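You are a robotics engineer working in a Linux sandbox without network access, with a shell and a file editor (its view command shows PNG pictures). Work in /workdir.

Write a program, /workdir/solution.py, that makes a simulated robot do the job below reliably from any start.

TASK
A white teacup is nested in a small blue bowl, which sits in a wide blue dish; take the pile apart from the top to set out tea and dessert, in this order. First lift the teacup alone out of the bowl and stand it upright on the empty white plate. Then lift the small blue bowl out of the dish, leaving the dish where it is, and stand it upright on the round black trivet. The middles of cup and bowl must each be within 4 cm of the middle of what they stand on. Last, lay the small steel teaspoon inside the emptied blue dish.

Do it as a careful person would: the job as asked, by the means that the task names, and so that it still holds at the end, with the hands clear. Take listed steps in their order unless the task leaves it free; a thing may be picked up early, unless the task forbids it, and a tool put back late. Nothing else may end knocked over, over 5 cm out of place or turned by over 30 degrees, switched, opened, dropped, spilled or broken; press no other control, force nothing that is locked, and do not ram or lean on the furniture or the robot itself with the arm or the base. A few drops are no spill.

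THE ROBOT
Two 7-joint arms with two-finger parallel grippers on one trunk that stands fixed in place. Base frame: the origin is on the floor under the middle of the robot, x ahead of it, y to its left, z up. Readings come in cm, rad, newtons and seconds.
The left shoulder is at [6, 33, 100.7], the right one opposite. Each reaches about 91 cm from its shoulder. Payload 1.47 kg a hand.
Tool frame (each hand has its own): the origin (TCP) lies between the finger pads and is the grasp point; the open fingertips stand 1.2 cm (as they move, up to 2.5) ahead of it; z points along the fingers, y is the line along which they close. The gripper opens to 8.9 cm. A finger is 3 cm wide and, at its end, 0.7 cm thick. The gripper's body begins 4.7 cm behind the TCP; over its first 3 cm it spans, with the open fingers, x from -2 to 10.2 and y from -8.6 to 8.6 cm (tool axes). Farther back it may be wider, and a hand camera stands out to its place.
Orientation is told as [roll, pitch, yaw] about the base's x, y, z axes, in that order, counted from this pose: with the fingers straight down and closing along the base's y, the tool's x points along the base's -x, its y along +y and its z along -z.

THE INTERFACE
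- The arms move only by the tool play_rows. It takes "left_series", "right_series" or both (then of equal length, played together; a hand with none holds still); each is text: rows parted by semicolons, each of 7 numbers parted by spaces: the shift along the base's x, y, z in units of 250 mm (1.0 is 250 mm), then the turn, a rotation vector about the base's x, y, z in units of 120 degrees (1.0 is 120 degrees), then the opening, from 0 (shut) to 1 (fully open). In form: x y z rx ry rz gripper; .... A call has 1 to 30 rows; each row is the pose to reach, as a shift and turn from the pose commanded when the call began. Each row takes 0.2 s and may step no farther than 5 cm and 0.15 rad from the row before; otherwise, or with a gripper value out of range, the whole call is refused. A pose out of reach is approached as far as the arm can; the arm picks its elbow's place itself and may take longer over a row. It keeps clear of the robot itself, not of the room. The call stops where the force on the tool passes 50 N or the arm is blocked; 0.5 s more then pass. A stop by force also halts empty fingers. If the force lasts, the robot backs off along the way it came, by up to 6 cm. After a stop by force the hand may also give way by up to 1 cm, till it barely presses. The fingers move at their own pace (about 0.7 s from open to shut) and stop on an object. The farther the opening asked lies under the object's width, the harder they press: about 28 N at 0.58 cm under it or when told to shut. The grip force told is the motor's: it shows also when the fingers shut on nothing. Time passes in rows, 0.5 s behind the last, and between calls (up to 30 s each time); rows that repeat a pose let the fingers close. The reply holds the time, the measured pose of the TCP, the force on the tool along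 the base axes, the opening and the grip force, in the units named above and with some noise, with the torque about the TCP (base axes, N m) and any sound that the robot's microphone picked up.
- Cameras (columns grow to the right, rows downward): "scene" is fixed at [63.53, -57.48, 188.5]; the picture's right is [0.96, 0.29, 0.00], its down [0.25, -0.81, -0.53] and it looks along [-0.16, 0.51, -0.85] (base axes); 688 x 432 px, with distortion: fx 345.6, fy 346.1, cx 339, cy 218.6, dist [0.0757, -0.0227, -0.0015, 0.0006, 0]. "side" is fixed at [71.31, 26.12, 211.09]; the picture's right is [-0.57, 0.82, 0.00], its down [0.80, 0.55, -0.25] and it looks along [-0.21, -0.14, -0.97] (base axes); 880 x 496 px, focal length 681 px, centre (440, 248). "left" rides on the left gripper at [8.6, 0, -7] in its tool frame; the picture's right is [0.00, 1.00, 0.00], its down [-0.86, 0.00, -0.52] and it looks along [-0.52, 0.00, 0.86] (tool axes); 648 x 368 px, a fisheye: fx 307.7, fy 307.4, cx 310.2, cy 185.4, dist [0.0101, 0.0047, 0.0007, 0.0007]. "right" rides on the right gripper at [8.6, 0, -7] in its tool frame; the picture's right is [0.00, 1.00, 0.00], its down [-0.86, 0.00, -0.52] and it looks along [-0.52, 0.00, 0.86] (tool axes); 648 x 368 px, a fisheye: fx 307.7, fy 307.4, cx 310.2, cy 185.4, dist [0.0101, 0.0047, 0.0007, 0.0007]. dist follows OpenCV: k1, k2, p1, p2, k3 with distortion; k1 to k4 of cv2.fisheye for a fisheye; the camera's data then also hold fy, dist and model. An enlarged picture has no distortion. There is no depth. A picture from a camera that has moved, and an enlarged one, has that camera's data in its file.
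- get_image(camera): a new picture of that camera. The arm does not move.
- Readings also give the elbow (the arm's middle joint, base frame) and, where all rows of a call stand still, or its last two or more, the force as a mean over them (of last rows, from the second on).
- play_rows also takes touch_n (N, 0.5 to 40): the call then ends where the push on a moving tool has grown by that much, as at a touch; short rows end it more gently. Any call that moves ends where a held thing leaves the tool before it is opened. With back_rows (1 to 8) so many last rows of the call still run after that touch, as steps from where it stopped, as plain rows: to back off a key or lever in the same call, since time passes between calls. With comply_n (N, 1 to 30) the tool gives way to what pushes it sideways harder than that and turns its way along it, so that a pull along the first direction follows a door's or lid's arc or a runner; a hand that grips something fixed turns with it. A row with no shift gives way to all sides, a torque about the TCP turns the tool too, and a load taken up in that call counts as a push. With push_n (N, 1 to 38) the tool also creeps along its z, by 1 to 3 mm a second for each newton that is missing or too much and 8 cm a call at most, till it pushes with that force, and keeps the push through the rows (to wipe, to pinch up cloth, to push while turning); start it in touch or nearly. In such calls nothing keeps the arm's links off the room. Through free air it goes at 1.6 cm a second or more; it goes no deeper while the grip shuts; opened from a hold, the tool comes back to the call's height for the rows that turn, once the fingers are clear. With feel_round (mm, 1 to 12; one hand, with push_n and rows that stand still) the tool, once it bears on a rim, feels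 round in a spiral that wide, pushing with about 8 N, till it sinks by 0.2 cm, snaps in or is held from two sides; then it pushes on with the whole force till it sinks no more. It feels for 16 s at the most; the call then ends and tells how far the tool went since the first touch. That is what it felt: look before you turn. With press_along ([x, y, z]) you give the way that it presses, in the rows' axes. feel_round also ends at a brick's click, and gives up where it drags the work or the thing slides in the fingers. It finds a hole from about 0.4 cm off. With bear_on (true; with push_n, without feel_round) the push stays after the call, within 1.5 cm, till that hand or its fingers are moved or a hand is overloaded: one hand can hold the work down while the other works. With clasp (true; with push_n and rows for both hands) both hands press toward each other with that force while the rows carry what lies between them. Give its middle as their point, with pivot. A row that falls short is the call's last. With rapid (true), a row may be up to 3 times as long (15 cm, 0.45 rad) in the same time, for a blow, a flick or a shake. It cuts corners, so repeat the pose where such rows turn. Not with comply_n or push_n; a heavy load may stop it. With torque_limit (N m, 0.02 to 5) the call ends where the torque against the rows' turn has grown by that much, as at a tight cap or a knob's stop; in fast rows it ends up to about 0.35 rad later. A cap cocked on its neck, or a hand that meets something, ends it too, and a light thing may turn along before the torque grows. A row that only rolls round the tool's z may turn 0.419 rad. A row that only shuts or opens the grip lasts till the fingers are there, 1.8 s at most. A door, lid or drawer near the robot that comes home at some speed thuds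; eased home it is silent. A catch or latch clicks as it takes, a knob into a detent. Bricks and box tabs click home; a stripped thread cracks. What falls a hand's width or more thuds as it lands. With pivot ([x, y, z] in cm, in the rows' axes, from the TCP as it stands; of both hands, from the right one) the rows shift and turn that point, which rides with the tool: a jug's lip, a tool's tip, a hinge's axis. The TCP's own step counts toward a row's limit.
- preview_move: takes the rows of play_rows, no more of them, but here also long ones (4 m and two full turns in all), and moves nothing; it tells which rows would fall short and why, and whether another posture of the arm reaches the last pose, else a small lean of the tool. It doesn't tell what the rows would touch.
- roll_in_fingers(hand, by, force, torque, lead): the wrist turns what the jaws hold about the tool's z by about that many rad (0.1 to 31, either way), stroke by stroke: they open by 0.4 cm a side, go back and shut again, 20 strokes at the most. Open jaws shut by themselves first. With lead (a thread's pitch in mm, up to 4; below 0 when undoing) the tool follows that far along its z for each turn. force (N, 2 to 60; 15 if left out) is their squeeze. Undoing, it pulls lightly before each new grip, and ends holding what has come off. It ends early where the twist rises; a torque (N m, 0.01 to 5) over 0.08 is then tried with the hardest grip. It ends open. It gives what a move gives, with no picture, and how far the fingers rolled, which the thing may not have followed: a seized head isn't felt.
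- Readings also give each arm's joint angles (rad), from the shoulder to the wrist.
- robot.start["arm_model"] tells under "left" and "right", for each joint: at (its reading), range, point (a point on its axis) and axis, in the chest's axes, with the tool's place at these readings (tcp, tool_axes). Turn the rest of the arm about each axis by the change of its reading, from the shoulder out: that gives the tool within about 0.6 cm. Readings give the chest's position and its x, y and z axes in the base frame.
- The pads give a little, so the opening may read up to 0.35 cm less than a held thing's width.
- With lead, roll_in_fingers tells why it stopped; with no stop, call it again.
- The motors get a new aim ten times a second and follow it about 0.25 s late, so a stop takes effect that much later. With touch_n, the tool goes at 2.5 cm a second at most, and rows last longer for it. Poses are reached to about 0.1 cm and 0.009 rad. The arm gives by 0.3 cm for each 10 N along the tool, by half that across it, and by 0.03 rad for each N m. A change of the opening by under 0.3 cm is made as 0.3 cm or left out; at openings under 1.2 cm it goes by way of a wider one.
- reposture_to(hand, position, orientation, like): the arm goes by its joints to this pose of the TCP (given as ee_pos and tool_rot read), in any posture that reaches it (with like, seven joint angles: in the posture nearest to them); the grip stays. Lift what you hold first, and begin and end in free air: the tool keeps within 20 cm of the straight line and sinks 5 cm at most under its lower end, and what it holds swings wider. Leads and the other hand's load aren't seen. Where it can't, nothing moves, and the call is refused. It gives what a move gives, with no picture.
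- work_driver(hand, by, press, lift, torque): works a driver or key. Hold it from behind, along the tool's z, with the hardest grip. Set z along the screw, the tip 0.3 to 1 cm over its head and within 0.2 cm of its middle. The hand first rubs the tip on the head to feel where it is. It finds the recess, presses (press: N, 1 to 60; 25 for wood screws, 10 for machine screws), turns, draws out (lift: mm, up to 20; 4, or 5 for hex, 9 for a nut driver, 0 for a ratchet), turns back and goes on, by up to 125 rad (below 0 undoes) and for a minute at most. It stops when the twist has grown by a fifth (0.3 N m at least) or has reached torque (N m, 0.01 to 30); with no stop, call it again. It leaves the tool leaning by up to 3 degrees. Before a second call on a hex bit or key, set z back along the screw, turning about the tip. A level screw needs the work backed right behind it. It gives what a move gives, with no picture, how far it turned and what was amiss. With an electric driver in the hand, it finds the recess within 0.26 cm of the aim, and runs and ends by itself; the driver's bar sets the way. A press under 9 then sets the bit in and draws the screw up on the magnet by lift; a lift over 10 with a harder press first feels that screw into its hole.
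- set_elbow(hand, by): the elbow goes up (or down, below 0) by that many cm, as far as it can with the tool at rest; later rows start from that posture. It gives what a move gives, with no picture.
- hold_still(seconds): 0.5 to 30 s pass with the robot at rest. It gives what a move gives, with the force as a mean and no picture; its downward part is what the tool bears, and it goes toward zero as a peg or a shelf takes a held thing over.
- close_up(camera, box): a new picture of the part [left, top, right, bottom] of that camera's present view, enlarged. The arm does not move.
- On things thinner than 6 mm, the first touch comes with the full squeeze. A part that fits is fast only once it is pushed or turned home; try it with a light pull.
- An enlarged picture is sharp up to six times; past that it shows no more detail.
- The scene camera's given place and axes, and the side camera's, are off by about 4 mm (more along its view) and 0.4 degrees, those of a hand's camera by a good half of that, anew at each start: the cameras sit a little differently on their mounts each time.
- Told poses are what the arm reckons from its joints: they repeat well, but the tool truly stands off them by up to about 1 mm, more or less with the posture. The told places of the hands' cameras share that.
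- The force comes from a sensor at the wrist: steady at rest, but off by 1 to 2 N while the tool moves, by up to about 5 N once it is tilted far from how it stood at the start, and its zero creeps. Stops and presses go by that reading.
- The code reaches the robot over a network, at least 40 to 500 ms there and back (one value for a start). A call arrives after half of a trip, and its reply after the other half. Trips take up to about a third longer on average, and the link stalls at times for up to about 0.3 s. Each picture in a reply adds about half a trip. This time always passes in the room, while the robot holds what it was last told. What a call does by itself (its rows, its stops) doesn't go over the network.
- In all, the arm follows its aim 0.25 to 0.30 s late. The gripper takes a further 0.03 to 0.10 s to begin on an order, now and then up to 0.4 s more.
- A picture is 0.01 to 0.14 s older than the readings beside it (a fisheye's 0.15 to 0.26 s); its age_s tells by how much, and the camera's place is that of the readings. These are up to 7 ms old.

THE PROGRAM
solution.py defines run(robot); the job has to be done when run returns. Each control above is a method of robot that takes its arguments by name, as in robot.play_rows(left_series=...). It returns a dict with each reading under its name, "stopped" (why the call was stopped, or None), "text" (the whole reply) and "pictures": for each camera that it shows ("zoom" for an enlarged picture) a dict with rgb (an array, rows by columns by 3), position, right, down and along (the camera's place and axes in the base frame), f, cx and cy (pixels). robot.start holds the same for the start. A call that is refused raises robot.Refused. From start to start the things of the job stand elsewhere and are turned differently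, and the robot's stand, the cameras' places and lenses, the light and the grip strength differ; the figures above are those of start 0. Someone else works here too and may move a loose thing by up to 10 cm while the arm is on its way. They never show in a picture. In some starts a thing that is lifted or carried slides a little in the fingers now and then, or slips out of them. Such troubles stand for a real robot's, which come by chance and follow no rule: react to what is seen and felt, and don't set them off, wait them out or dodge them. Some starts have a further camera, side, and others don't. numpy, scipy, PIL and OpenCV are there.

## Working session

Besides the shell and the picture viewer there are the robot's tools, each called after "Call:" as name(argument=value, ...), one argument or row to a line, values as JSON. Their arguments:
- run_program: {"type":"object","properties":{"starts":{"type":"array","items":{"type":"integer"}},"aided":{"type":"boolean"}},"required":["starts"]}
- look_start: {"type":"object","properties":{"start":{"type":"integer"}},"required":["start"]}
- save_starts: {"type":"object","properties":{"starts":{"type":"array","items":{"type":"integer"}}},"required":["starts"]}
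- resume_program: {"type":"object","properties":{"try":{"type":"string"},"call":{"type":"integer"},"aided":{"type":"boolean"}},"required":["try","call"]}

Start 0 reads:
time_s: 0.0
left_ee_pos: [33.13, 20.86, 121.84]
left_tool_rot: [0.001, 0.0, 0.0]
left_contact_force: [0.0, 0.0, 0.0]
left_ft_torque: [0.0, 0.0, 0.0]
left_grip_width: 8.88
left_grip_force: 0.2
left_joint angles: [1.201, -0.553, -0.447, 1.733, -0.244, 1.908, -2.412]
left_elbow: [3.99, 44.39, 128.1]
right_ee_pos: [35.74, -16.09, 120.35]
right_tool_rot: [0.002, 0.0, -0.002]
right_contact_force: [0.0, 0.0, 0.0]
right_ft_torque: [0.0, 0.0, 0.0]
right_grip_width: 8.88
right_grip_force: 0.1
right_joint angles: [1.185, -0.41, -0.459, 1.698, -0.182, 1.812, -2.423]
right_elbow: [5.4, -40.7, 129.42]
chest position: [0.01, -0.0, 100.7]
chest axes: [[1.0, 0.0, 0.0], [0.0, 1.0, 0.0], [0.0, 0.0, 1.0]]
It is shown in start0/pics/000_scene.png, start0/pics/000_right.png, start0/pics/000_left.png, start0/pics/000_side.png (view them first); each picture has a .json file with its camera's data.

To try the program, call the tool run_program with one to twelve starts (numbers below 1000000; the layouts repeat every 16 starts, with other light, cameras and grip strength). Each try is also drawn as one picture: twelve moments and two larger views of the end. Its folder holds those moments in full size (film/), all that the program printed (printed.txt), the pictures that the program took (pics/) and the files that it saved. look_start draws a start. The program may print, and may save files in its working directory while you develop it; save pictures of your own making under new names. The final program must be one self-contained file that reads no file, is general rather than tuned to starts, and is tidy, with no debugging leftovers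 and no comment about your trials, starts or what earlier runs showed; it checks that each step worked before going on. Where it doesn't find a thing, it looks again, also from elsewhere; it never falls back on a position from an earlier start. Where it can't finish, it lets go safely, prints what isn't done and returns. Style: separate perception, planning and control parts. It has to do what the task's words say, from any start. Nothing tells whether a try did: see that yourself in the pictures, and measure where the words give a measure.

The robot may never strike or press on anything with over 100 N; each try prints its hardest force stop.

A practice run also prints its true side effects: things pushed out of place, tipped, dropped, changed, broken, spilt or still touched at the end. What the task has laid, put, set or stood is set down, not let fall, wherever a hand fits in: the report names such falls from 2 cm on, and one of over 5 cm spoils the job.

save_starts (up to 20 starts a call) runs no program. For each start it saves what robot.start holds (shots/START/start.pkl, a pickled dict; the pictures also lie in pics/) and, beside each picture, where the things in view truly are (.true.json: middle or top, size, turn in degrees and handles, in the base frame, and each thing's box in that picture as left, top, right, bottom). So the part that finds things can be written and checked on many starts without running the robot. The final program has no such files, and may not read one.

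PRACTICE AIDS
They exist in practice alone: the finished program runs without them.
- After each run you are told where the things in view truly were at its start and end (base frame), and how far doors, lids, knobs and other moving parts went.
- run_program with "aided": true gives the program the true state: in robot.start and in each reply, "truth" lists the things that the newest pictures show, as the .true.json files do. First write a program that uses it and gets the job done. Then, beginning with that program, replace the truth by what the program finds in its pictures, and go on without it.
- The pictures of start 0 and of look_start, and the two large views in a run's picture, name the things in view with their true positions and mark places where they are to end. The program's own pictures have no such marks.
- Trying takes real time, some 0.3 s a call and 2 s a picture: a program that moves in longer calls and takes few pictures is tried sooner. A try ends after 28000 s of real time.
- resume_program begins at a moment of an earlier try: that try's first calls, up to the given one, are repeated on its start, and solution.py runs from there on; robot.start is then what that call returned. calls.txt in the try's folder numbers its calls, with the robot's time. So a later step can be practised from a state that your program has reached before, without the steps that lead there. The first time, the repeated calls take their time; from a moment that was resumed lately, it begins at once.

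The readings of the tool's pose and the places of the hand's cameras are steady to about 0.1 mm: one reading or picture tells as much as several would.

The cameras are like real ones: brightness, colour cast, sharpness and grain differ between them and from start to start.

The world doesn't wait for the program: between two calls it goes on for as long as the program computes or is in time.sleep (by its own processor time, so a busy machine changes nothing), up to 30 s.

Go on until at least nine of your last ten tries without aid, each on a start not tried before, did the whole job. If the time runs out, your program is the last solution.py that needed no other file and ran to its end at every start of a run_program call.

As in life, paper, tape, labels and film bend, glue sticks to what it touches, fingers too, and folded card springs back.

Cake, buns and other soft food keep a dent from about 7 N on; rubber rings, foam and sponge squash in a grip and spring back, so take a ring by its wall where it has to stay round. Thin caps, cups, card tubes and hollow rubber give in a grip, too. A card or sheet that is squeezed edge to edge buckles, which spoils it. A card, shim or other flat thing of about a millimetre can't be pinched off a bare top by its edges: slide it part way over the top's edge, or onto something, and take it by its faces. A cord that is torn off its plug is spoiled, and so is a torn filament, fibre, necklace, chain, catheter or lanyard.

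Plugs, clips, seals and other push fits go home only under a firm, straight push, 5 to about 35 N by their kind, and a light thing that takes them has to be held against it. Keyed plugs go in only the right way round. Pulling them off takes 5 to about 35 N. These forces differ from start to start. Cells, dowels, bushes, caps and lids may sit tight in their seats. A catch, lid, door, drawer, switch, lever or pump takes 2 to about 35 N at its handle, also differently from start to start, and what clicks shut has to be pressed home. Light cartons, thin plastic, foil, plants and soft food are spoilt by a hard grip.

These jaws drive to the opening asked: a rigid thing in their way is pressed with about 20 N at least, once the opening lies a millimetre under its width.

```bash
cd /workdir; ls -laR . | head -50; for f in start0/pics/*.json; do echo $f; cat $f; echo; done; nproc; free -g; python3 -c "import cv2, scipy, numpy; print(cv2.__version__, scipy.__version__, numpy.__version__)"; pip list 2>/dev/null
```

```text
.:
total 16
drwxr-xr-x  4 agent agent 4096 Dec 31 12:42 .
drwxr-xr-x 22 root  root  4096 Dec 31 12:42 ..
drwxr-xr-x  2 agent agent 4096 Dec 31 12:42 pics
drwxr-xr-x  3 agent agent 4096 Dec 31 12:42 start0

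./pics:
total 8
drwxr-xr-x 2 agent agent 4096 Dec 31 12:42 .
drwxr-xr-x 4 agent agent 4096 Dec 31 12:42 ..

./start0:
total 12
drwxr-xr-x 3 agent agent 4096 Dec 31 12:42 .
drwxr-xr-x 4 agent agent 4096 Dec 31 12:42 ..
drwxr-xr-x 2 agent agent 4096 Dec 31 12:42 pics

./start0/pics:
total 1644
drwxr-xr-x 2 agent agent   4096 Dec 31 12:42 .
drwxr-xr-x 3 agent agent   4096 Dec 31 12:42 ..
-rw-r--r-- 1 agent agent    269 Jan  1  1970 000_left.json
-rw-r--r-- 1 agent agent 307360 Jan  1  1970 000_left.png
-rw-r--r-- 1 agent agent    266 Jan  1  1970 000_right.json
-rw-r--r-- 1 agent agent 367769 Jan  1  1970 000_right.png
-rw-r--r-- 1 agent agent    272 Jan  1  1970 000_scene.json
-rw-r--r-- 1 agent agent 373348 Jan  1  1970 000_scene.png
-rw-r--r-- 1 agent agent    195 Jan  1  1970 000_side.json
-rw-r--r-- 1 agent agent 600616 Jan  1  1970 000_side.png
start0/pics/000_left.json
{"position": [24.43, 20.76, 128.91], "right": [-0.0001, 1.0, 0.0016], "down": [0.8559, -0.0007, 0.5171], "along": [0.5171, 0.0014, -0.8559], "f": 307.7, "cx": 310.2, "cy": 185.4, "fy": 307.4, "dist": [0.0101, 0.0047, 0.0007, 0.0007], "model": "fisheye", "age_s": 0.179}
start0/pics/000_right.json
{"position": [27.18, -16.12, 127.4], "right": [0.0008, 1.0, 0.0016], "down": [0.8561, -0.0015, 0.5168], "along": [0.5168, 0.001, -0.8561], "f": 307.7, "cx": 310.2, "cy": 185.4, "fy": 307.4, "dist": [0.0101, 0.0047, 0.0007, 0.0007], "model": "fisheye", "age_s": 0.23}
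start0/pics/000_scene.json
{"position": [63.53, -57.48, 188.5], "right": [0.9557, 0.2943, 0.0], "down": [0.249, -0.8085, -0.5332], "along": [-0.1569, 0.5096, -0.846], "f": 345.6, "cx": 339.0, "cy": 218.6, "fy": 346.1, "dist": [0.0757, -0.0227, -0.0015, 0.0006, 0], "model": "radial", "age_s": 0.128}
start0/pics/000_side.json
{"position": [71.31, 26.12, 211.09], "right": [-0.5658, 0.8246, 0.0], "down": [0.7986, 0.548, -0.2488], "along": [-0.2052, -0.1408, -0.9686], "f": 681.4, "cx": 440.0, "cy": 248.0, "age_s": 0.111}
2
               total        used        free      shared  buff/cache   available
Mem:               3           0           3           0           0           3
Swap:              0           0           0
4.12.0 1.16.1 2.3.5
```

View /workdir/start0/pics/000_scene.png

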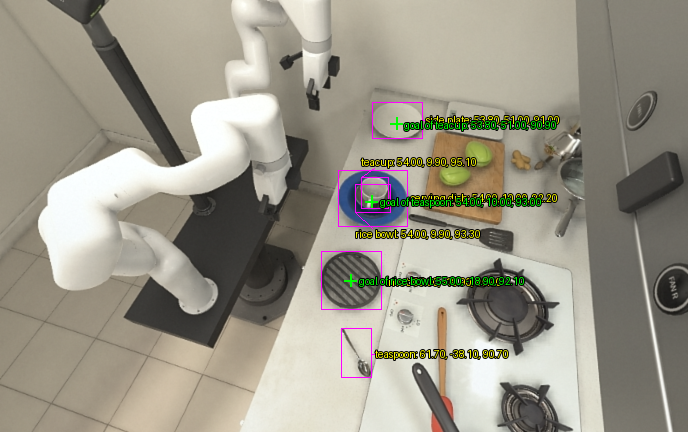

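View /workdir/start0/pics/000_right.png

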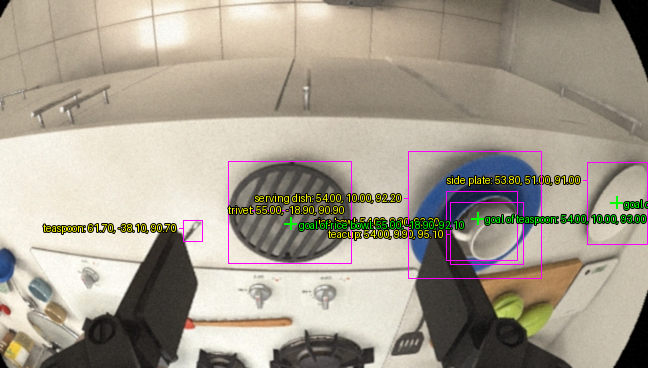

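View /workdir/start0/pics/000_left.png

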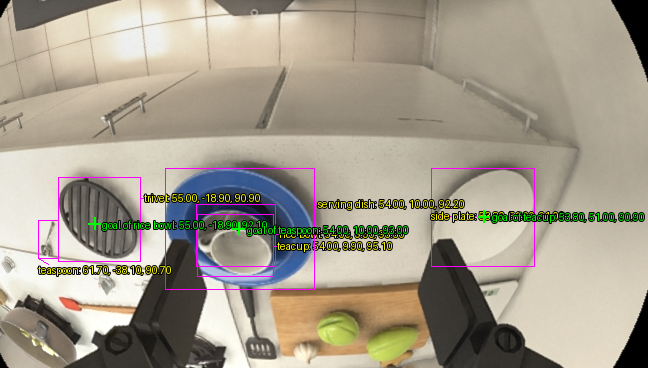

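View /workdir/start0/pics/000_side.png

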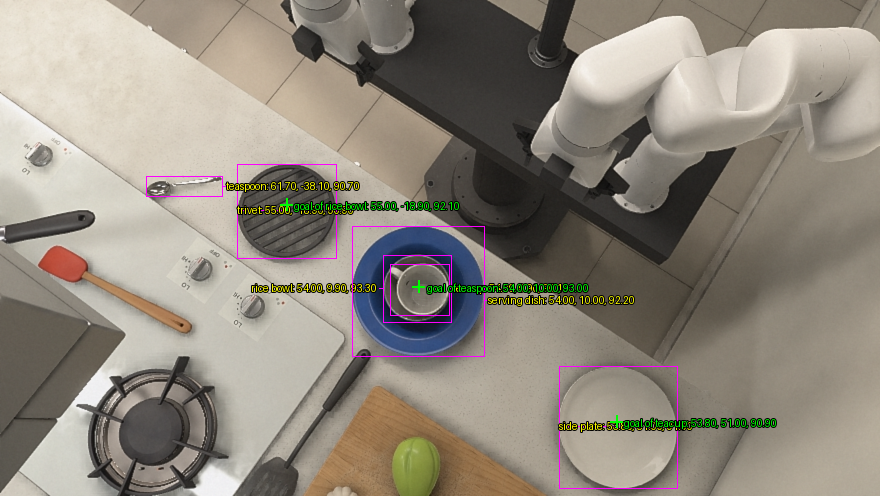

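Call:
save_starts(
  starts=[0,1,2,3,4,5,6,7,8,9,10,11,12,13,14,15],
)

```text
shots/0: start.pkl, pics/000_scene.true.json, pics/000_right.true.json, pics/000_left.true.json, pics/000_side.true.json
shots/1: start.pkl, pics/000_scene.true.json, pics/000_right.true.json, pics/000_left.true.json, pics/000_side.true.json
shots/2: start.pkl, pics/000_scene.true.json, pics/000_right.true.json, pics/000_left.true.json, pics/000_side.true.json
shots/3: start.pkl, pics/000_scene.true.json, pics/000_right.true.json, pics/000_left.true.json, pics/000_side.true.json
shots/4: start.pkl, pics/000_scene.true.json, pics/000_right.true.json, pics/000_left.true.json, pics/000_side.true.json
shots/5: start.pkl, pics/000_scene.true.json, pics/000_right.true.json, pics/000_left.true.json, pics/000_side.true.json
shots/6: start.pkl, pics/000_scene.true.json, pics/000_right.true.json, pics/000_left.true.json, pics/000_side.true.json
shots/7: start.pkl, pics/000_scene.true.json, pics/000_right.true.json, pics/000_left.true.json, pics/000_side.true.json
shots/8: start.pkl, pics/000_scene.true.json, pics/000_right.true.json, pics/000_left.true.json, pics/000_side.true.json
shots/9: start.pkl, pics/000_scene.true.json, pics/000_right.true.json, pics/000_left.true.json, pics/000_side.true.json
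shots/10: start.pkl, pics/000_scene.true.json, pics/000_right.true.json, pics/000_left.true.json, pics/000_side.true.json
shots/11: start.pkl, pics/000_scene.true.json, pics/000_right.true.json, pics/000_left.true.json, pics/000_side.true.json
shots/12: start.pkl, pics/000_scene.true.json, pics/000_right.true.json, pics/000_left.true.json, pics/000_side.true.json
shots/13: start.pkl, pics/000_scene.true.json, pics/000_right.true.json, pics/000_left.true.json, pics/000_side.true.json
shots/14: start.pkl, pics/000_scene.true.json, pics/000_right.true.json, pics/000_left.true.json, pics/000_side.true.json
shots/15: start.pkl, pics/000_scene.true.json, pics/000_right.true.json, pics/000_left.true.json, pics/000_side.true.json
```

```bash
cd /workdir; ls shots/0 shots/0/pics; cat shots/0/pics/000_scene.true.json; echo; python3 -c "
import pickle
s=pickle.load(open('shots/0/start.pkl','rb'))
for k,v in s.items():
    if k=='pictures':
        for c,p in v.items(): print(c,{a:(b.shape if hasattr(b,'shape') and a=='rgb' else b) for a,b in p.items()})
    else: print(k,repr(v))
"
```

```text
shots/0:
pics
start.pkl

shots/0/pics:
000_left.json
000_left.png
000_left.true.json
000_right.json
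000_right.png
000_right.true.json
000_scene.json
000_scene.png
000_scene.true.json
000_side.json
000_side.png
000_side.true.json
{"time_s": 0.0, "things": [{"name": "teacup", "centre": [54.0, 9.9, 95.1], "size": [11.2, 8.6, 6.2], "yaw": -90.0, "tilt": 1, "foot_top_z": [91.9, 98.3], "handles": [[54.0, 4.7, 96.1]], "box": [361, 177, 388, 208]}, {"name": "side plate", "centre": [53.8, 51.0, 91.0], "size": [20.0, 19.7, 2.0], "yaw": -48.0, "tilt": 0, "foot_top_z": [90.0, 92.0], "box": [372, 102, 422, 138]}, {"name": "rice bowl", "centre": [54.0, 9.9, 93.3], "size": [11.7, 11.5, 5.3], "yaw": -90.0, "tilt": 0, "foot_top_z": [90.6, 95.9], "box": [355, 184, 390, 212]}, {"name": "trivet", "centre": [55.0, -18.9, 90.9], "size": [18.0, 18.0, 1.8], "yaw": -27.0, "tilt": 0, "foot_top_z": [90.0, 91.8], "box": [321, 251, 381, 309]}, {"name": "teaspoon", "centre": [61.7, -38.1, 90.7], "size": [14.0, 2.9, 1.4], "yaw": -44.0, "tilt": 0, "foot_top_z": [90.0, 91.4], "handles": [[60.3, -36.8, 90.7]], "box": [341, 328, 371, 377]}, {"name": "serving dish", "centre": [54.0, 10.0, 92.2], "size": [23.0, 22.6, 4.5], "yaw": -90.0, "tilt": 0, "foot_top_z": [90.0, 94.5], "box": [338, 170, 407, 226]}]}
stopped None
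text 'time_s: 0.0\nleft_ee_pos: [33.13, 20.86, 121.84]\nleft_tool_rot: [0.001, 0.0, 0.0]\nleft_contact_force: [0.0, 0.0, 0.0]\nleft_ft_torque: [0.0, 0.0, 0.0]\nleft_grip_width: 8.88\nleft_grip_force: 0.2\nleft_joint angles: [1.201, -0.553, -0.447, 1.733, -0.244, 1.908, -2.412]\nleft_elbow: [3.99, 44.39, 128.1]\nright_ee_pos: [35.74, -16.09, 120.35]\nright_tool_rot: [0.002, 0.0, -0.002]\nright_contact_force: [0.0, 0.0, 0.0]\nright_ft_torque: [0.0, 0.0, 0.0]\nright_grip_width: 8.88\nright_grip_force: 0.1\nright_joint angles: [1.185, -0.41, -0.459, 1.698, -0.182, 1.812, -2.423]\nright_elbow: [5.4, -40.7, 129.42]\nchest position: [0.01, -0.0, 100.7]\nchest axes: [[1.0, 0.0, 0.0], [0.0, 1.0, 0.0], [0.0, 0.0, 1.0]]'
time_s 0.0
left_ee_pos [33.13, 20.86, 121.84]
left_tool_rot [0.001, 0.0, 0.0]
left_contact_force [0.0, 0.0, 0.0]
left_ft_torque [0.0, 0.0, 0.0]
left_grip_width 8.88
left_grip_force 0.2
left_joint angles [1.201, -0.553, -0.447, 1.733, -0.244, 1.908, -2.412]
left_elbow [3.99, 44.39, 128.1]
right_ee_pos [35.74, -16.09, 120.35]
right_tool_rot [0.002, 0.0, -0.002]
right_contact_force [0.0, 0.0, 0.0]
right_ft_torque [0.0, 0.0, 0.0]
right_grip_width 8.88
right_grip_force 0.1
right_joint angles [1.185, -0.41, -0.459, 1.698, -0.182, 1.812, -2.423]
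right_elbow [5.4, -40.7, 129.42]
chest position [0.01, -0.0, 100.7]
chest axes [[1.0, 0.0, 0.0], [0.0, 1.0, 0.0], [0.0, 0.0, 1.0]]
scene {'position': array([ 63.53, -57.48, 188.5 ]), 'right': array([0.9557, 0.2943, 0.    ]), 'down': array([ 0.249 , -0.8085, -0.5332]), 'along': array([-0.1569,  0.5096, -0.846 ]), 'f': 345.6, 'cx': 339.0, 'cy': 218.6, 'fy': 346.1, 'dist': array([ 0.0757, -0.0227, -0.0015,  0.0006,  0.    ]), 'model': 'radial', 'age_s': 0.128, 'rgb': (432, 688, 3)}
right {'position': array([ 27.18, -16.12, 127.4 ]), 'right': array([8.0e-04, 1.0e+00, 1.6e-03]), 'down': array([ 0.8561, -0.0015,  0.5168]), 'along': array([ 0.5168,  0.001 , -0.8561]), 'f': 307.7, 'cx': 310.2, 'cy': 185.4, 'fy': 307.4, 'dist': array([0.0101, 0.0047, 0.0007, 0.0007]), 'model': 'fisheye', 'age_s': 0.23, 'rgb': (368, 648, 3)}
left {'position': array([ 24.43,  20.76, 128.91]), 'right': array([-1.0e-04,  1.0e+00,  1.6e-03]), 'down': array([ 8.559e-01, -7.000e-04,  5.171e-01]), 'along': array([ 0.5171,  0.0014, -0.8559]), 'f': 307.7, 'cx': 310.2, 'cy': 185.4, 'fy': 307.4, 'dist': array([0.0101, 0.0047, 0.0007, 0.0007]), 'model': 'fisheye', 'age_s': 0.179, 'rgb': (368, 648, 3)}
side {'position': array([ 71.31,  26.12, 211.09]), 'right': array([-0.5658,  0.8246,  0.    ]), 'down': array([ 0.7986,  0.548 , -0.2488]), 'along': array([-0.2052, -0.1408, -0.9686]), 'f': 681.4, 'cx': 440.0, 'cy': 248.0, 'age_s': 0.111, 'rgb': (496, 880, 3)}
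arm_model {'left': {'at': [1.20009, -0.55397, -0.44715, 1.73294, -0.2447, 1.90834, -2.41187], 'range': [[-3.05433, 3.05433], [-2.02458, 2.05949], [-3.05433, 3.05433], [-0.05236, 3.15905], [-3.05433, 3.05433], [-1.65806, 3.10669], [-3.05433, 3.05433]], 'point': [[6.0, 33.0, 0.0], [6.0, 33.0, 0.0], [0.42, 47.36, 24.92], [3.99, 44.43, 27.41], [27.45, 25.91, 45.83], [27.45, 25.91, 45.83], [33.12, 20.85, 36.13]], 'axis': [[0.0, 0.0, -1.0], [0.9321, 0.3623, 0.0], [0.1906, -0.4903, -0.8505], [0.7072, 0.6695, -0.2275], [-0.7027, 0.6299, -0.3307], [0.6672, 0.7449, 0.0012], [-0.0005, -0.0012, 1.0]], 'slides': [False, False, False, False, False, False, False], 'tcp': [33.13, 20.87, 21.15], 'tool_axes': [[-1.0, 0.0006, -0.0005], [0.0006, 1.0, 0.0012], [0.0005, 0.0012, -1.0]]}, 'right': {'at': [1.18595, -0.41068, -0.45832, 1.69838, -0.18204, 1.81095, -2.42287], 'range': [[-3.05433, 3.05433], [-2.02458, 2.05949], [-3.05433, 3.05433], [-0.05236, 3.15905], [-3.05433, 3.05433], [-1.65806, 3.10669], [-3.05433, 3.05433]], 'point': [[6.0, -33.0, 0.0], [6.0, -33.0, 0.0], [1.61, -43.84, 26.86], [5.38, -40.71, 28.74], [30.01, -21.11, 44.31], [30.01, -21.11, 44.31], [35.74, -16.1, 34.62]], 'axis': [[0.0, 0.0, 1.0], [-0.9268, 0.3755, 0.0], [-0.1499, -0.37, 0.9168], [-0.6789, 0.7126, 0.1766], [0.732, 0.6382, 0.2386], [-0.6573, 0.7536, 0.0008], [0.0001, 0.0011, -1.0]], 'slides': [False, False, False, False, False, False, False], 'tcp': [35.74, -16.09, 19.64], 'tool_axes': [[-1.0, 0.0014, -0.0001], [0.0014, 1.0, 0.0011], [0.0001, 0.0011, -1.0]]}}
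```

```bash
cd /workdir; cat > tl.py <<'E'
import pickle,json,glob,sys
def truth(s):
    T={}
    for f in sorted(glob.glob(f'shots/{s}/pics/*.true.json')):
        for t in json.load(open(f))['things']: T[t['name']]=t
    return T
def start(s): return pickle.load(open(f'shots/{s}/start.pkl','rb'))
if __name__=='__main__':
  for s in map(int,sys.argv[1:]):
    st=start(s)
    print('==',s,st['left_ee_pos'],st['right_ee_pos'],st['left_tool_rot'],st['chest position'],{c:(p['rgb'].shape[:2],p['f'],p.get('model'),list(map(float,p['position']))) for c,p in st['pictures'].items()})
    for n,t in sorted(truth(s).items()): print('  ',n,t['centre'],t['size'],t['yaw'],t['tilt'],t['foot_top_z'],t.get('handles'))
E
python3 tl.py $(seq 0 15)
python3 - <<'E'
from tl import *
import cv2,numpy as np
for cam in ['scene','side']:
  for k in range(2):
    ims=[cv2.resize(start(s)['pictures'][cam]['rgb'],(688,420)) for s in range(k*8,k*8+8)]+[np.zeros((420,688,3),np.uint8)]
    cv2.imwrite(f'pics/m_{cam}{k}.png',np.vstack([np.hstack(ims[i*3:i*3+3]) for i in range(3)])[:,:,::-1])
E
```

```text
== 0 [33.13, 20.86, 121.84] [35.74, -16.09, 120.35] [0.001, 0.0, 0.0] [0.01, -0.0, 100.7] {'scene': ((432, 688), 345.6, 'radial', [63.53, -57.48, 188.5]), 'right': ((368, 648), 307.7, 'fisheye', [27.18, -16.12, 127.4]), 'left': ((368, 648), 307.7, 'fisheye', [24.43, 20.76, 128.91]), 'side': ((496, 880), 681.4, None, [71.31, 26.12, 211.09])}
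   rice bowl [54.0, 9.9, 93.3] [11.7, 11.5, 5.3] -90.0 0 [90.6, 95.9] None
   serving dish [54.0, 10.0, 92.2] [23.0, 22.6, 4.5] -90.0 0 [90.0, 94.5] None
   side plate [53.8, 51.0, 91.0] [20.0, 19.7, 2.0] -48.0 0 [90.0, 92.0] None
   teacup [54.0, 9.9, 95.1] [11.2, 8.6, 6.2] -90.0 1 [91.9, 98.3] [[54.0, 4.7, 96.1]]
   teaspoon [61.7, -38.1, 90.7] [14.0, 2.9, 1.4] -44.0 0 [90.0, 91.4] [[60.3, -36.8, 90.7]]
   trivet [55.0, -18.9, 90.9] [18.0, 18.0, 1.8] -27.0 0 [90.0, 91.8] None
== 1 [35.55, 16.42, 121.6] [38.53, -7.15, 117.24] [-0.003, -0.002, -0.005] [-0.01, -0.01, 100.7] {'scene': ((432, 688), 493.4, 'radial', [96.13, 61.95, 200.21]), 'right': ((368, 648), 307.7, 'fisheye', [29.98, -7.16, 124.3]), 'left': ((368, 648), 307.7, 'fisheye', [26.88, 16.34, 128.64]), 'side': ((496, 880), 681.4, None, [43.95, 4.53, 219.65])}
   rice bowl [64.0, 14.9, 93.3] [11.7, 11.5, 5.3] -90.0 0 [90.6, 95.9] None
   serving dish [64.0, 15.0, 92.2] [23.0, 22.6, 4.5] -90.0 0 [90.0, 94.5] None
   side plate [64.2, 59.6, 91.0] [20.0, 19.7, 2.0] -30.0 0 [90.0, 92.0] None
   teacup [64.0, 14.9, 95.1] [11.2, 8.6, 6.2] -90.0 1 [91.9, 98.3] [[64.0, 9.7, 96.1]]
   teaspoon [68.1, -43.7, 90.7] [14.0, 2.9, 1.4] -121.0 0 [90.0, 91.4] [[69.1, -42.1, 90.7]]
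   trivet [60.7, -9.3, 90.9] [18.0, 18.0, 1.8] -81.0 0 [90.0, 91.8] None
== 2 [35.0, 17.57, 118.36] [36.75, -13.53, 122.74] [0.0, 0.0, 0.0] [-0.0, 0.01, 100.72] {'scene': ((432, 688), 573.1, 'radial', [123.4, 47.75, 176.23]), 'right': ((368, 648), 307.7, 'fisheye', [28.16, -13.55, 129.82]), 'left': ((368, 648), 307.7, 'fisheye', [26.33, 17.57, 125.42]), 'side': ((496, 880), 681.4, None, [42.73, 7.26, 213.56])}
   rice bowl [59.0, 4.9, 93.3] [11.7, 11.5, 5.3] -90.0 0 [90.6, 95.9] None
   serving dish [59.0, 5.0, 92.2] [23.0, 22.6, 4.5] -90.0 0 [90.0, 94.5] None
   side plate [56.8, 53.9, 91.0] [20.0, 19.7, 2.0] 53.0 0 [90.0, 92.0] None
   teacup [59.0, 4.9, 95.1] [11.2, 8.6, 6.2] -90.0 1 [91.9, 98.3] [[59.0, -0.3, 96.1]]
   teaspoon [56.7, -38.6, 90.7] [14.0, 2.9, 1.4] -33.0 0 [90.0, 91.4] [[55.1, -37.6, 90.7]]
   trivet [60.6, -21.6, 90.9] [18.0, 18.0, 1.8] -177.0 0 [90.0, 91.8] None
== 3 [34.74, 18.05, 123.2] [37.61, -10.8, 119.21] [0.001, 0.0, 0.0] [-0.01, 0.01, 100.69] {'scene': ((432, 688), 573.1, 'radial', [96.55, 40.52, 187.5]), 'right': ((368, 648), 307.7, 'fisheye', [29.03, -10.81, 126.29]), 'left': ((368, 648), 307.7, 'fisheye', [26.17, 18.22, 130.25]), 'side': ((496, 880), 578.3, None, [46.29, -5.4, 203.83])}
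   rice bowl [59.0, 14.9, 93.3] [11.7, 11.5, 5.3] -90.0 0 [90.6, 95.9] None
   serving dish [59.0, 15.0, 92.2] [23.0, 22.6, 4.5] -90.0 0 [90.0, 94.5] None
   side plate [52.7, 44.7, 91.0] [20.0, 19.7, 2.0] -178.0 0 [90.0, 92.0] None
   teacup [59.0, 14.9, 95.1] [11.2, 8.6, 6.2] -90.0 1 [91.9, 98.3] [[59.0, 9.7, 96.1]]
   teaspoon [60.6, -30.2, 90.7] [14.0, 2.9, 1.4] 15.0 0 [90.0, 91.4] [[58.7, -30.7, 90.7]]
   trivet [61.1, -10.5, 90.9] [18.0, 18.0, 1.8] -97.0 0 [90.0, 91.8] None
== 4 [36.82, 13.37, 117.6] [36.77, -13.5, 121.53] [0.001, 0.0, 0.0] [-0.01, -0.0, 100.72] {'scene': ((432, 688), 346.1, 'radial', [60.74, -72.83, 178.66]), 'right': ((368, 648), 307.7, 'fisheye', [28.25, -13.52, 128.6]), 'left': ((368, 648), 307.7, 'fisheye', [28.18, 13.26, 124.66]), 'side': ((496, 880), 415.6, None, [52.97, -2.45, 216.43])}
   rice bowl [54.0, 9.9, 93.3] [11.7, 11.5, 5.3] -90.0 0 [90.6, 95.9] None
   serving dish [54.0, 10.0, 92.2] [23.0, 22.6, 4.5] -90.0 0 [90.0, 94.5] None
   side plate [54.8, 53.2, 91.0] [20.0, 19.7, 2.0] -164.0 0 [90.0, 92.0] None
   teacup [54.0, 9.9, 95.1] [11.2, 8.6, 6.2] -90.0 1 [91.9, 98.3] [[54.0, 4.7, 96.1]]
   teaspoon [59.9, -42.7, 90.7] [14.0, 2.9, 1.4] -42.0 0 [90.0, 91.4] [[58.4, -41.4, 90.7]]
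   trivet [49.8, -25.5, 90.9] [18.0, 18.0, 1.8] 1.0 0 [90.0, 91.8] None
== 5 [34.2, 19.16, 117.31] [35.86, -15.65, 124.41] [-0.005, -0.001, 0.002] [-0.0, -0.0, 100.72] {'scene': ((432, 688), 351.0, 'radial', [64.89, -61.18, 183.4]), 'right': ((368, 648), 307.7, 'fisheye', [27.32, -15.61, 131.45]), 'left': ((368, 648), 307.7, 'fisheye', [25.71, 19.12, 124.33]), 'side': ((496, 880), 526.5, None, [58.51, 36.64, 207.59])}
   rice bowl [59.0, 9.9, 93.3] [11.7, 11.5, 5.3] -90.0 0 [90.6, 95.9] None
   serving dish [59.0, 10.0, 92.2] [23.0, 22.6, 4.5] -90.0 0 [90.0, 94.5] None
   side plate [55.1, 50.6, 91.0] [20.0, 19.7, 2.0] -14.0 0 [90.0, 92.0] None
   teacup [59.0, 9.9, 95.1] [11.2, 8.6, 6.2] -90.0 1 [91.9, 98.3] [[59.0, 4.7, 96.1]]
   teaspoon [50.4, -42.3, 90.7] [14.0, 2.9, 1.4] 160.0 0 [90.0, 91.4] [[52.2, -43.0, 90.7]]
   trivet [52.9, -16.5, 90.9] [18.0, 18.0, 1.8] -9.0 0 [90.0, 91.8] None
== 6 [36.08, 15.22, 118.77] [34.09, -19.33, 126.2] [0.0, 0.0, -0.002] [-0.0, 0.01, 100.71] {'scene': ((432, 688), 573.1, 'radial', [115.09, 28.06, 168.4]), 'right': ((368, 648), 307.7, 'fisheye', [25.46, -19.27, 133.24]), 'left': ((368, 648), 307.7, 'fisheye', [27.55, 15.34, 125.81]), 'side': ((496, 880), 622.2, None, [62.47, 26.63, 199.86])}
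   rice bowl [54.0, 4.9, 93.3] [11.7, 11.5, 5.3] -90.0 0 [90.6, 95.9] None
   serving dish [54.0, 5.0, 92.2] [23.0, 22.6, 4.5] -90.0 0 [90.0, 94.5] None
   side plate [51.7, 33.8, 91.0] [20.0, 19.7, 2.0] -108.0 0 [90.0, 92.0] None
   teacup [54.0, 4.9, 95.1] [11.2, 8.6, 6.2] -90.0 1 [91.9, 98.3] [[54.0, -0.3, 96.1]]
   teaspoon [52.1, -39.3, 90.7] [14.0, 2.9, 1.4] 128.0 0 [90.0, 91.4] [[53.3, -40.8, 90.7]]
   trivet [49.3, -20.6, 90.9] [18.0, 18.0, 1.8] -178.0 0 [90.0, 91.8] None
== 7 [34.74, 18.11, 125.1] [30.94, -8.1, 126.64] [0.0, 0.0, 0.0] [0.0, -0.03, 100.69] {'scene': ((432, 688), 346.1, 'radial', [76.35, -67.11, 183.8]), 'right': ((368, 648), 307.7, 'fisheye', [22.31, -8.11, 133.7]), 'left': ((368, 648), 307.7, 'fisheye', [26.14, 18.25, 132.15]), 'side': ((496, 880), 681.4, None, [36.79, 7.39, 218.08])}
   rice bowl [54.0, 9.9, 93.3] [11.7, 11.5, 5.3] -90.0 0 [90.6, 95.9] None
   serving dish [54.0, 10.0, 92.2] [23.0, 22.6, 4.5] -90.0 0 [90.0, 94.5] None
   side plate [54.0, 56.3, 91.0] [20.0, 19.7, 2.0] -90.0 0 [90.0, 92.0] None
   teacup [54.0, 9.9, 95.1] [11.2, 8.6, 6.2] -90.0 1 [91.9, 98.3] [[54.0, 4.7, 96.1]]
   teaspoon [56.8, -46.8, 90.7] [14.0, 2.9, 1.4] 94.0 0 [90.0, 91.4] [[56.9, -48.7, 90.7]]
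   trivet [50.1, -22.4, 90.9] [18.0, 18.0, 1.8] -68.0 0 [90.0, 91.8] None
== 8 [36.14, 15.07, 118.7] [36.29, -14.75, 118.93] [0.0, 0.0, 0.0] [0.01, -0.01, 100.69] {'scene': ((432, 688), 554.7, 'radial', [110.73, 34.27, 183.36]), 'right': ((368, 648), 307.7, 'fisheye', [27.75, -14.76, 125.99]), 'left': ((368, 648), 307.7, 'fisheye', [27.52, 14.92, 125.75]), 'side': ((496, 880), 563.4, None, [81.05, -15.43, 205.81])}
   rice bowl [64.0, 4.9, 93.3] [11.7, 11.5, 5.3] -90.0 0 [90.6, 95.9] None
   serving dish [64.0, 5.0, 92.2] [23.0, 22.6, 4.5] -90.0 0 [90.0, 94.5] None
   side plate [66.2, 33.8, 91.0] [20.0, 19.7, 2.0] 3.0 0 [90.0, 92.0] None
   teacup [64.0, 4.9, 95.1] [11.2, 8.6, 6.2] -90.0 1 [91.9, 98.3] [[64.0, -0.3, 96.1]]
   teaspoon [65.6, -49.7, 90.7] [14.0, 2.9, 1.4] 72.0 0 [90.0, 91.4] [[65.0, -51.6, 90.7]]
   trivet [67.8, -27.7, 90.9] [18.0, 18.0, 1.8] 21.0 0 [90.0, 91.8] None
== 9 [36.84, 13.4, 122.41] [36.53, -13.88, 123.05] [0.0, 0.0, 0.0] [0.01, 0.0, 100.72] {'scene': ((432, 688), 389.3, 'radial', [67.96, -69.13, 172.57]), 'right': ((368, 648), 307.7, 'fisheye', [27.97, -13.9, 130.09]), 'left': ((368, 648), 307.7, 'fisheye', [28.13, 13.45, 129.46]), 'side': ((496, 880), 488.6, None, [70.52, -10.44, 203.88])}
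   rice bowl [64.0, 4.9, 93.3] [11.7, 11.5, 5.3] -90.0 0 [90.6, 95.9] None
   serving dish [64.0, 5.0, 92.2] [23.0, 22.6, 4.5] -90.0 0 [90.0, 94.5] None
   side plate [61.1, 34.9, 91.0] [20.0, 19.7, 2.0] 168.0 0 [90.0, 92.0] None
   teacup [64.0, 4.9, 95.1] [11.2, 8.6, 6.2] -90.0 1 [91.9, 98.3] [[64.0, -0.3, 96.1]]
   teaspoon [70.1, -37.1, 90.7] [14.0, 2.9, 1.4] -160.0 0 [90.0, 91.4] [[71.9, -36.4, 90.7]]
   trivet [60.6, -20.0, 90.9] [18.0, 18.0, 1.8] 174.0 0 [90.0, 91.8] None
== 10 [35.74, 15.95, 118.41] [36.26, -14.77, 124.48] [-0.002, 0.0, 0.0] [0.02, -0.0, 100.7] {'scene': ((432, 688), 359.4, 'radial', [39.08, -70.25, 187.0]), 'right': ((368, 648), 307.7, 'fisheye', [27.69, -14.78, 131.51]), 'left': ((368, 648), 307.7, 'fisheye', [27.1, 16.03, 125.49]), 'side': ((496, 880), 537.8, None, [36.83, -7.16, 216.96])}
   rice bowl [59.0, 9.9, 93.3] [11.7, 11.5, 5.3] -90.0 0 [90.6, 95.9] None
   serving dish [59.0, 10.0, 92.2] [23.0, 22.6, 4.5] -90.0 0 [90.0, 94.5] None
   side plate [54.8, 55.6, 91.0] [20.0, 19.7, 2.0] -88.0 0 [90.0, 92.0] None
   teacup [59.0, 9.9, 95.1] [11.2, 8.6, 6.2] -90.0 1 [91.9, 98.3] [[59.0, 4.7, 96.1]]
   teaspoon [58.6, -48.9, 90.7] [14.0, 2.9, 1.4] -139.0 0 [90.0, 91.4] [[60.1, -47.6, 90.7]]
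   trivet [61.1, -15.7, 90.9] [18.0, 18.0, 1.8] -14.0 0 [90.0, 91.8] None
== 11 [26.9, 53.62, 125.2] [30.21, -10.65, 126.0] [0.0, 0.0, 0.0] [0.01, -0.01, 100.7] {'scene': ((432, 688), 307.1, 'radial', [76.6, -62.15, 188.3]), 'right': ((368, 648), 307.7, 'fisheye', [21.64, -10.62, 133.03]), 'left': ((368, 648), 307.7, 'fisheye', [18.44, 53.51, 132.24]), 'side': ((496, 880), 580.7, None, [80.22, 31.4, 206.44])}
   rice bowl [64.0, 9.9, 93.3] [11.7, 11.5, 5.3] -90.0 0 [90.6, 95.9] None
   serving dish [64.0, 10.0, 92.2] [23.0, 22.6, 4.5] -90.0 0 [90.0, 94.5] None
   side plate [63.5, 45.7, 91.0] [20.0, 19.7, 2.0] 153.0 0 [90.0, 92.0] None
   teacup [64.0, 9.9, 95.1] [11.2, 8.6, 6.2] -90.0 1 [91.9, 98.3] [[64.0, 4.7, 96.1]]
   teaspoon [56.7, -49.0, 90.7] [14.0, 2.9, 1.4] 28.0 0 [90.0, 91.4] [[55.0, -49.9, 90.7]]
   trivet [62.4, -17.3, 90.9] [18.0, 18.0, 1.8] -93.0 0 [90.0, 91.8] None
== 12 [37.2, 12.19, 123.5] [35.6, -16.4, 123.19] [-0.004, 0.0, 0.0] [0.01, 0.0, 100.69] {'scene': ((432, 688), 359.5, 'radial', [63.6, -80.3, 174.74]), 'right': ((368, 648), 307.7, 'fisheye', [27.0, -16.45, 130.25]), 'left': ((368, 648), 307.7, 'fisheye', [28.47, 12.28, 130.53]), 'side': ((496, 880), 419.0, None, [59.71, -18.99, 209.32])}
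   rice bowl [59.0, 4.9, 93.3] [11.7, 11.5, 5.3] -90.0 0 [90.6, 95.9] None
   serving dish [59.0, 5.0, 92.2] [23.0, 22.6, 4.5] -90.0 0 [90.0, 94.5] None
   side plate [57.2, 36.0, 91.0] [20.0, 19.7, 2.0] -62.0 0 [90.0, 92.0] None
   teacup [59.0, 4.9, 95.1] [11.2, 8.6, 6.2] -90.0 1 [91.9, 98.3] [[59.0, -0.3, 96.1]]
   teaspoon [53.8, -50.1, 90.7] [14.0, 2.9, 1.4] 60.0 0 [90.0, 91.4] [[52.8, -51.8, 90.7]]
   trivet [56.5, -19.5, 90.9] [18.0, 18.0, 1.8] -75.0 0 [90.0, 91.8] None
== 13 [34.38, 18.77, 126.86] [35.85, -15.76, 125.42] [0.0, 0.0, 0.0] [-0.01, 0.0, 100.7] {'scene': ((432, 688), 335.2, 'radial', [43.72, -57.8, 192.07]), 'right': ((368, 648), 307.7, 'fisheye', [27.27, -15.81, 132.47]), 'left': ((368, 648), 307.7, 'fisheye', [25.71, 18.81, 133.92]), 'side': ((496, 880), 681.4, None, [73.52, 7.13, 213.27])}
   rice bowl [64.0, 9.9, 93.3] [11.7, 11.5, 5.3] -90.0 0 [90.6, 95.9] None
   serving dish [64.0, 10.0, 92.2] [23.0, 22.6, 4.5] -90.0 0 [90.0, 94.5] None
   side plate [64.8, 49.8, 91.0] [20.0, 19.7, 2.0] -124.0 0 [90.0, 92.0] None
   teacup [64.0, 9.9, 95.1] [11.2, 8.6, 6.2] -90.0 1 [91.9, 98.3] [[64.0, 4.7, 96.1]]
   teaspoon [58.6, -44.2, 90.7] [14.0, 2.9, 1.4] -102.0 0 [90.0, 91.4] [[59.0, -42.3, 90.7]]
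   trivet [59.2, -15.1, 90.9] [18.0, 18.0, 1.8] 163.0 0 [90.0, 91.8] None
== 14 [31.2, 23.67, 118.31] [31.41, -6.03, 124.8] [0.0, 0.0, 0.0] [-0.0, -0.0, 100.69] {'scene': ((432, 688), 521.4, 'radial', [85.13, -90.48, 189.95]), 'right': ((368, 648), 307.7, 'fisheye', [22.87, -6.03, 131.87]), 'left': ((368, 648), 307.7, 'fisheye', [22.53, 23.6, 125.38]), 'side': ((496, 880), 506.4, None, [67.1, 8.11, 212.01])}
   rice bowl [59.0, 14.9, 93.3] [11.7, 11.5, 5.3] -90.0 0 [90.6, 95.9] None
   serving dish [59.0, 15.0, 92.2] [23.0, 22.6, 4.5] -90.0 0 [90.0, 94.5] None
   side plate [54.4, 62.5, 91.0] [20.0, 19.7, 2.0] 8.0 0 [90.0, 92.0] None
   teacup [59.0, 14.9, 95.1] [11.2, 8.6, 6.2] -90.0 1 [91.9, 98.3] [[59.0, 9.7, 96.1]]
   teaspoon [57.8, -30.8, 90.7] [14.0, 2.9, 1.4] -74.0 0 [90.0, 91.4] [[57.3, -28.9, 90.7]]
   trivet [59.2, -8.4, 90.9] [18.0, 18.0, 1.8] -91.0 0 [90.0, 91.8] None
== 15 [33.71, 19.87, 118.38] [37.37, -11.74, 120.97] [0.0, 0.0, 0.0] [0.01, 0.01, 100.69] {'scene': ((432, 688), 573.1, 'radial', [43.27, -144.87, 202.33]), 'right': ((368, 648), 307.7, 'fisheye', [28.77, -11.71, 128.05]), 'left': ((368, 648), 307.7, 'fisheye', [25.24, 19.99, 125.45]), 'side': ((496, 880), 681.4, None, [71.17, 4.25, 211.86])}
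   rice bowl [64.0, 9.9, 93.3] [11.7, 11.5, 5.3] -90.0 0 [90.6, 95.9] None
   serving dish [64.0, 10.0, 92.2] [23.0, 22.6, 4.5] -90.0 0 [90.0, 94.5] None
   side plate [62.3, 45.9, 91.0] [20.0, 19.7, 2.0] -150.0 0 [90.0, 92.0] None
   teacup [64.0, 9.9, 95.1] [11.2, 8.6, 6.2] -90.0 1 [91.9, 98.3] [[64.0, 4.7, 96.1]]
   teaspoon [69.0, -42.7, 90.7] [14.0, 2.9, 1.4] 177.0 0 [90.0, 91.4] [[70.9, -42.8, 90.7]]
   trivet [61.6, -20.8, 90.9] [18.0, 18.0, 1.8] -14.0 0 [90.0, 91.8] None
```

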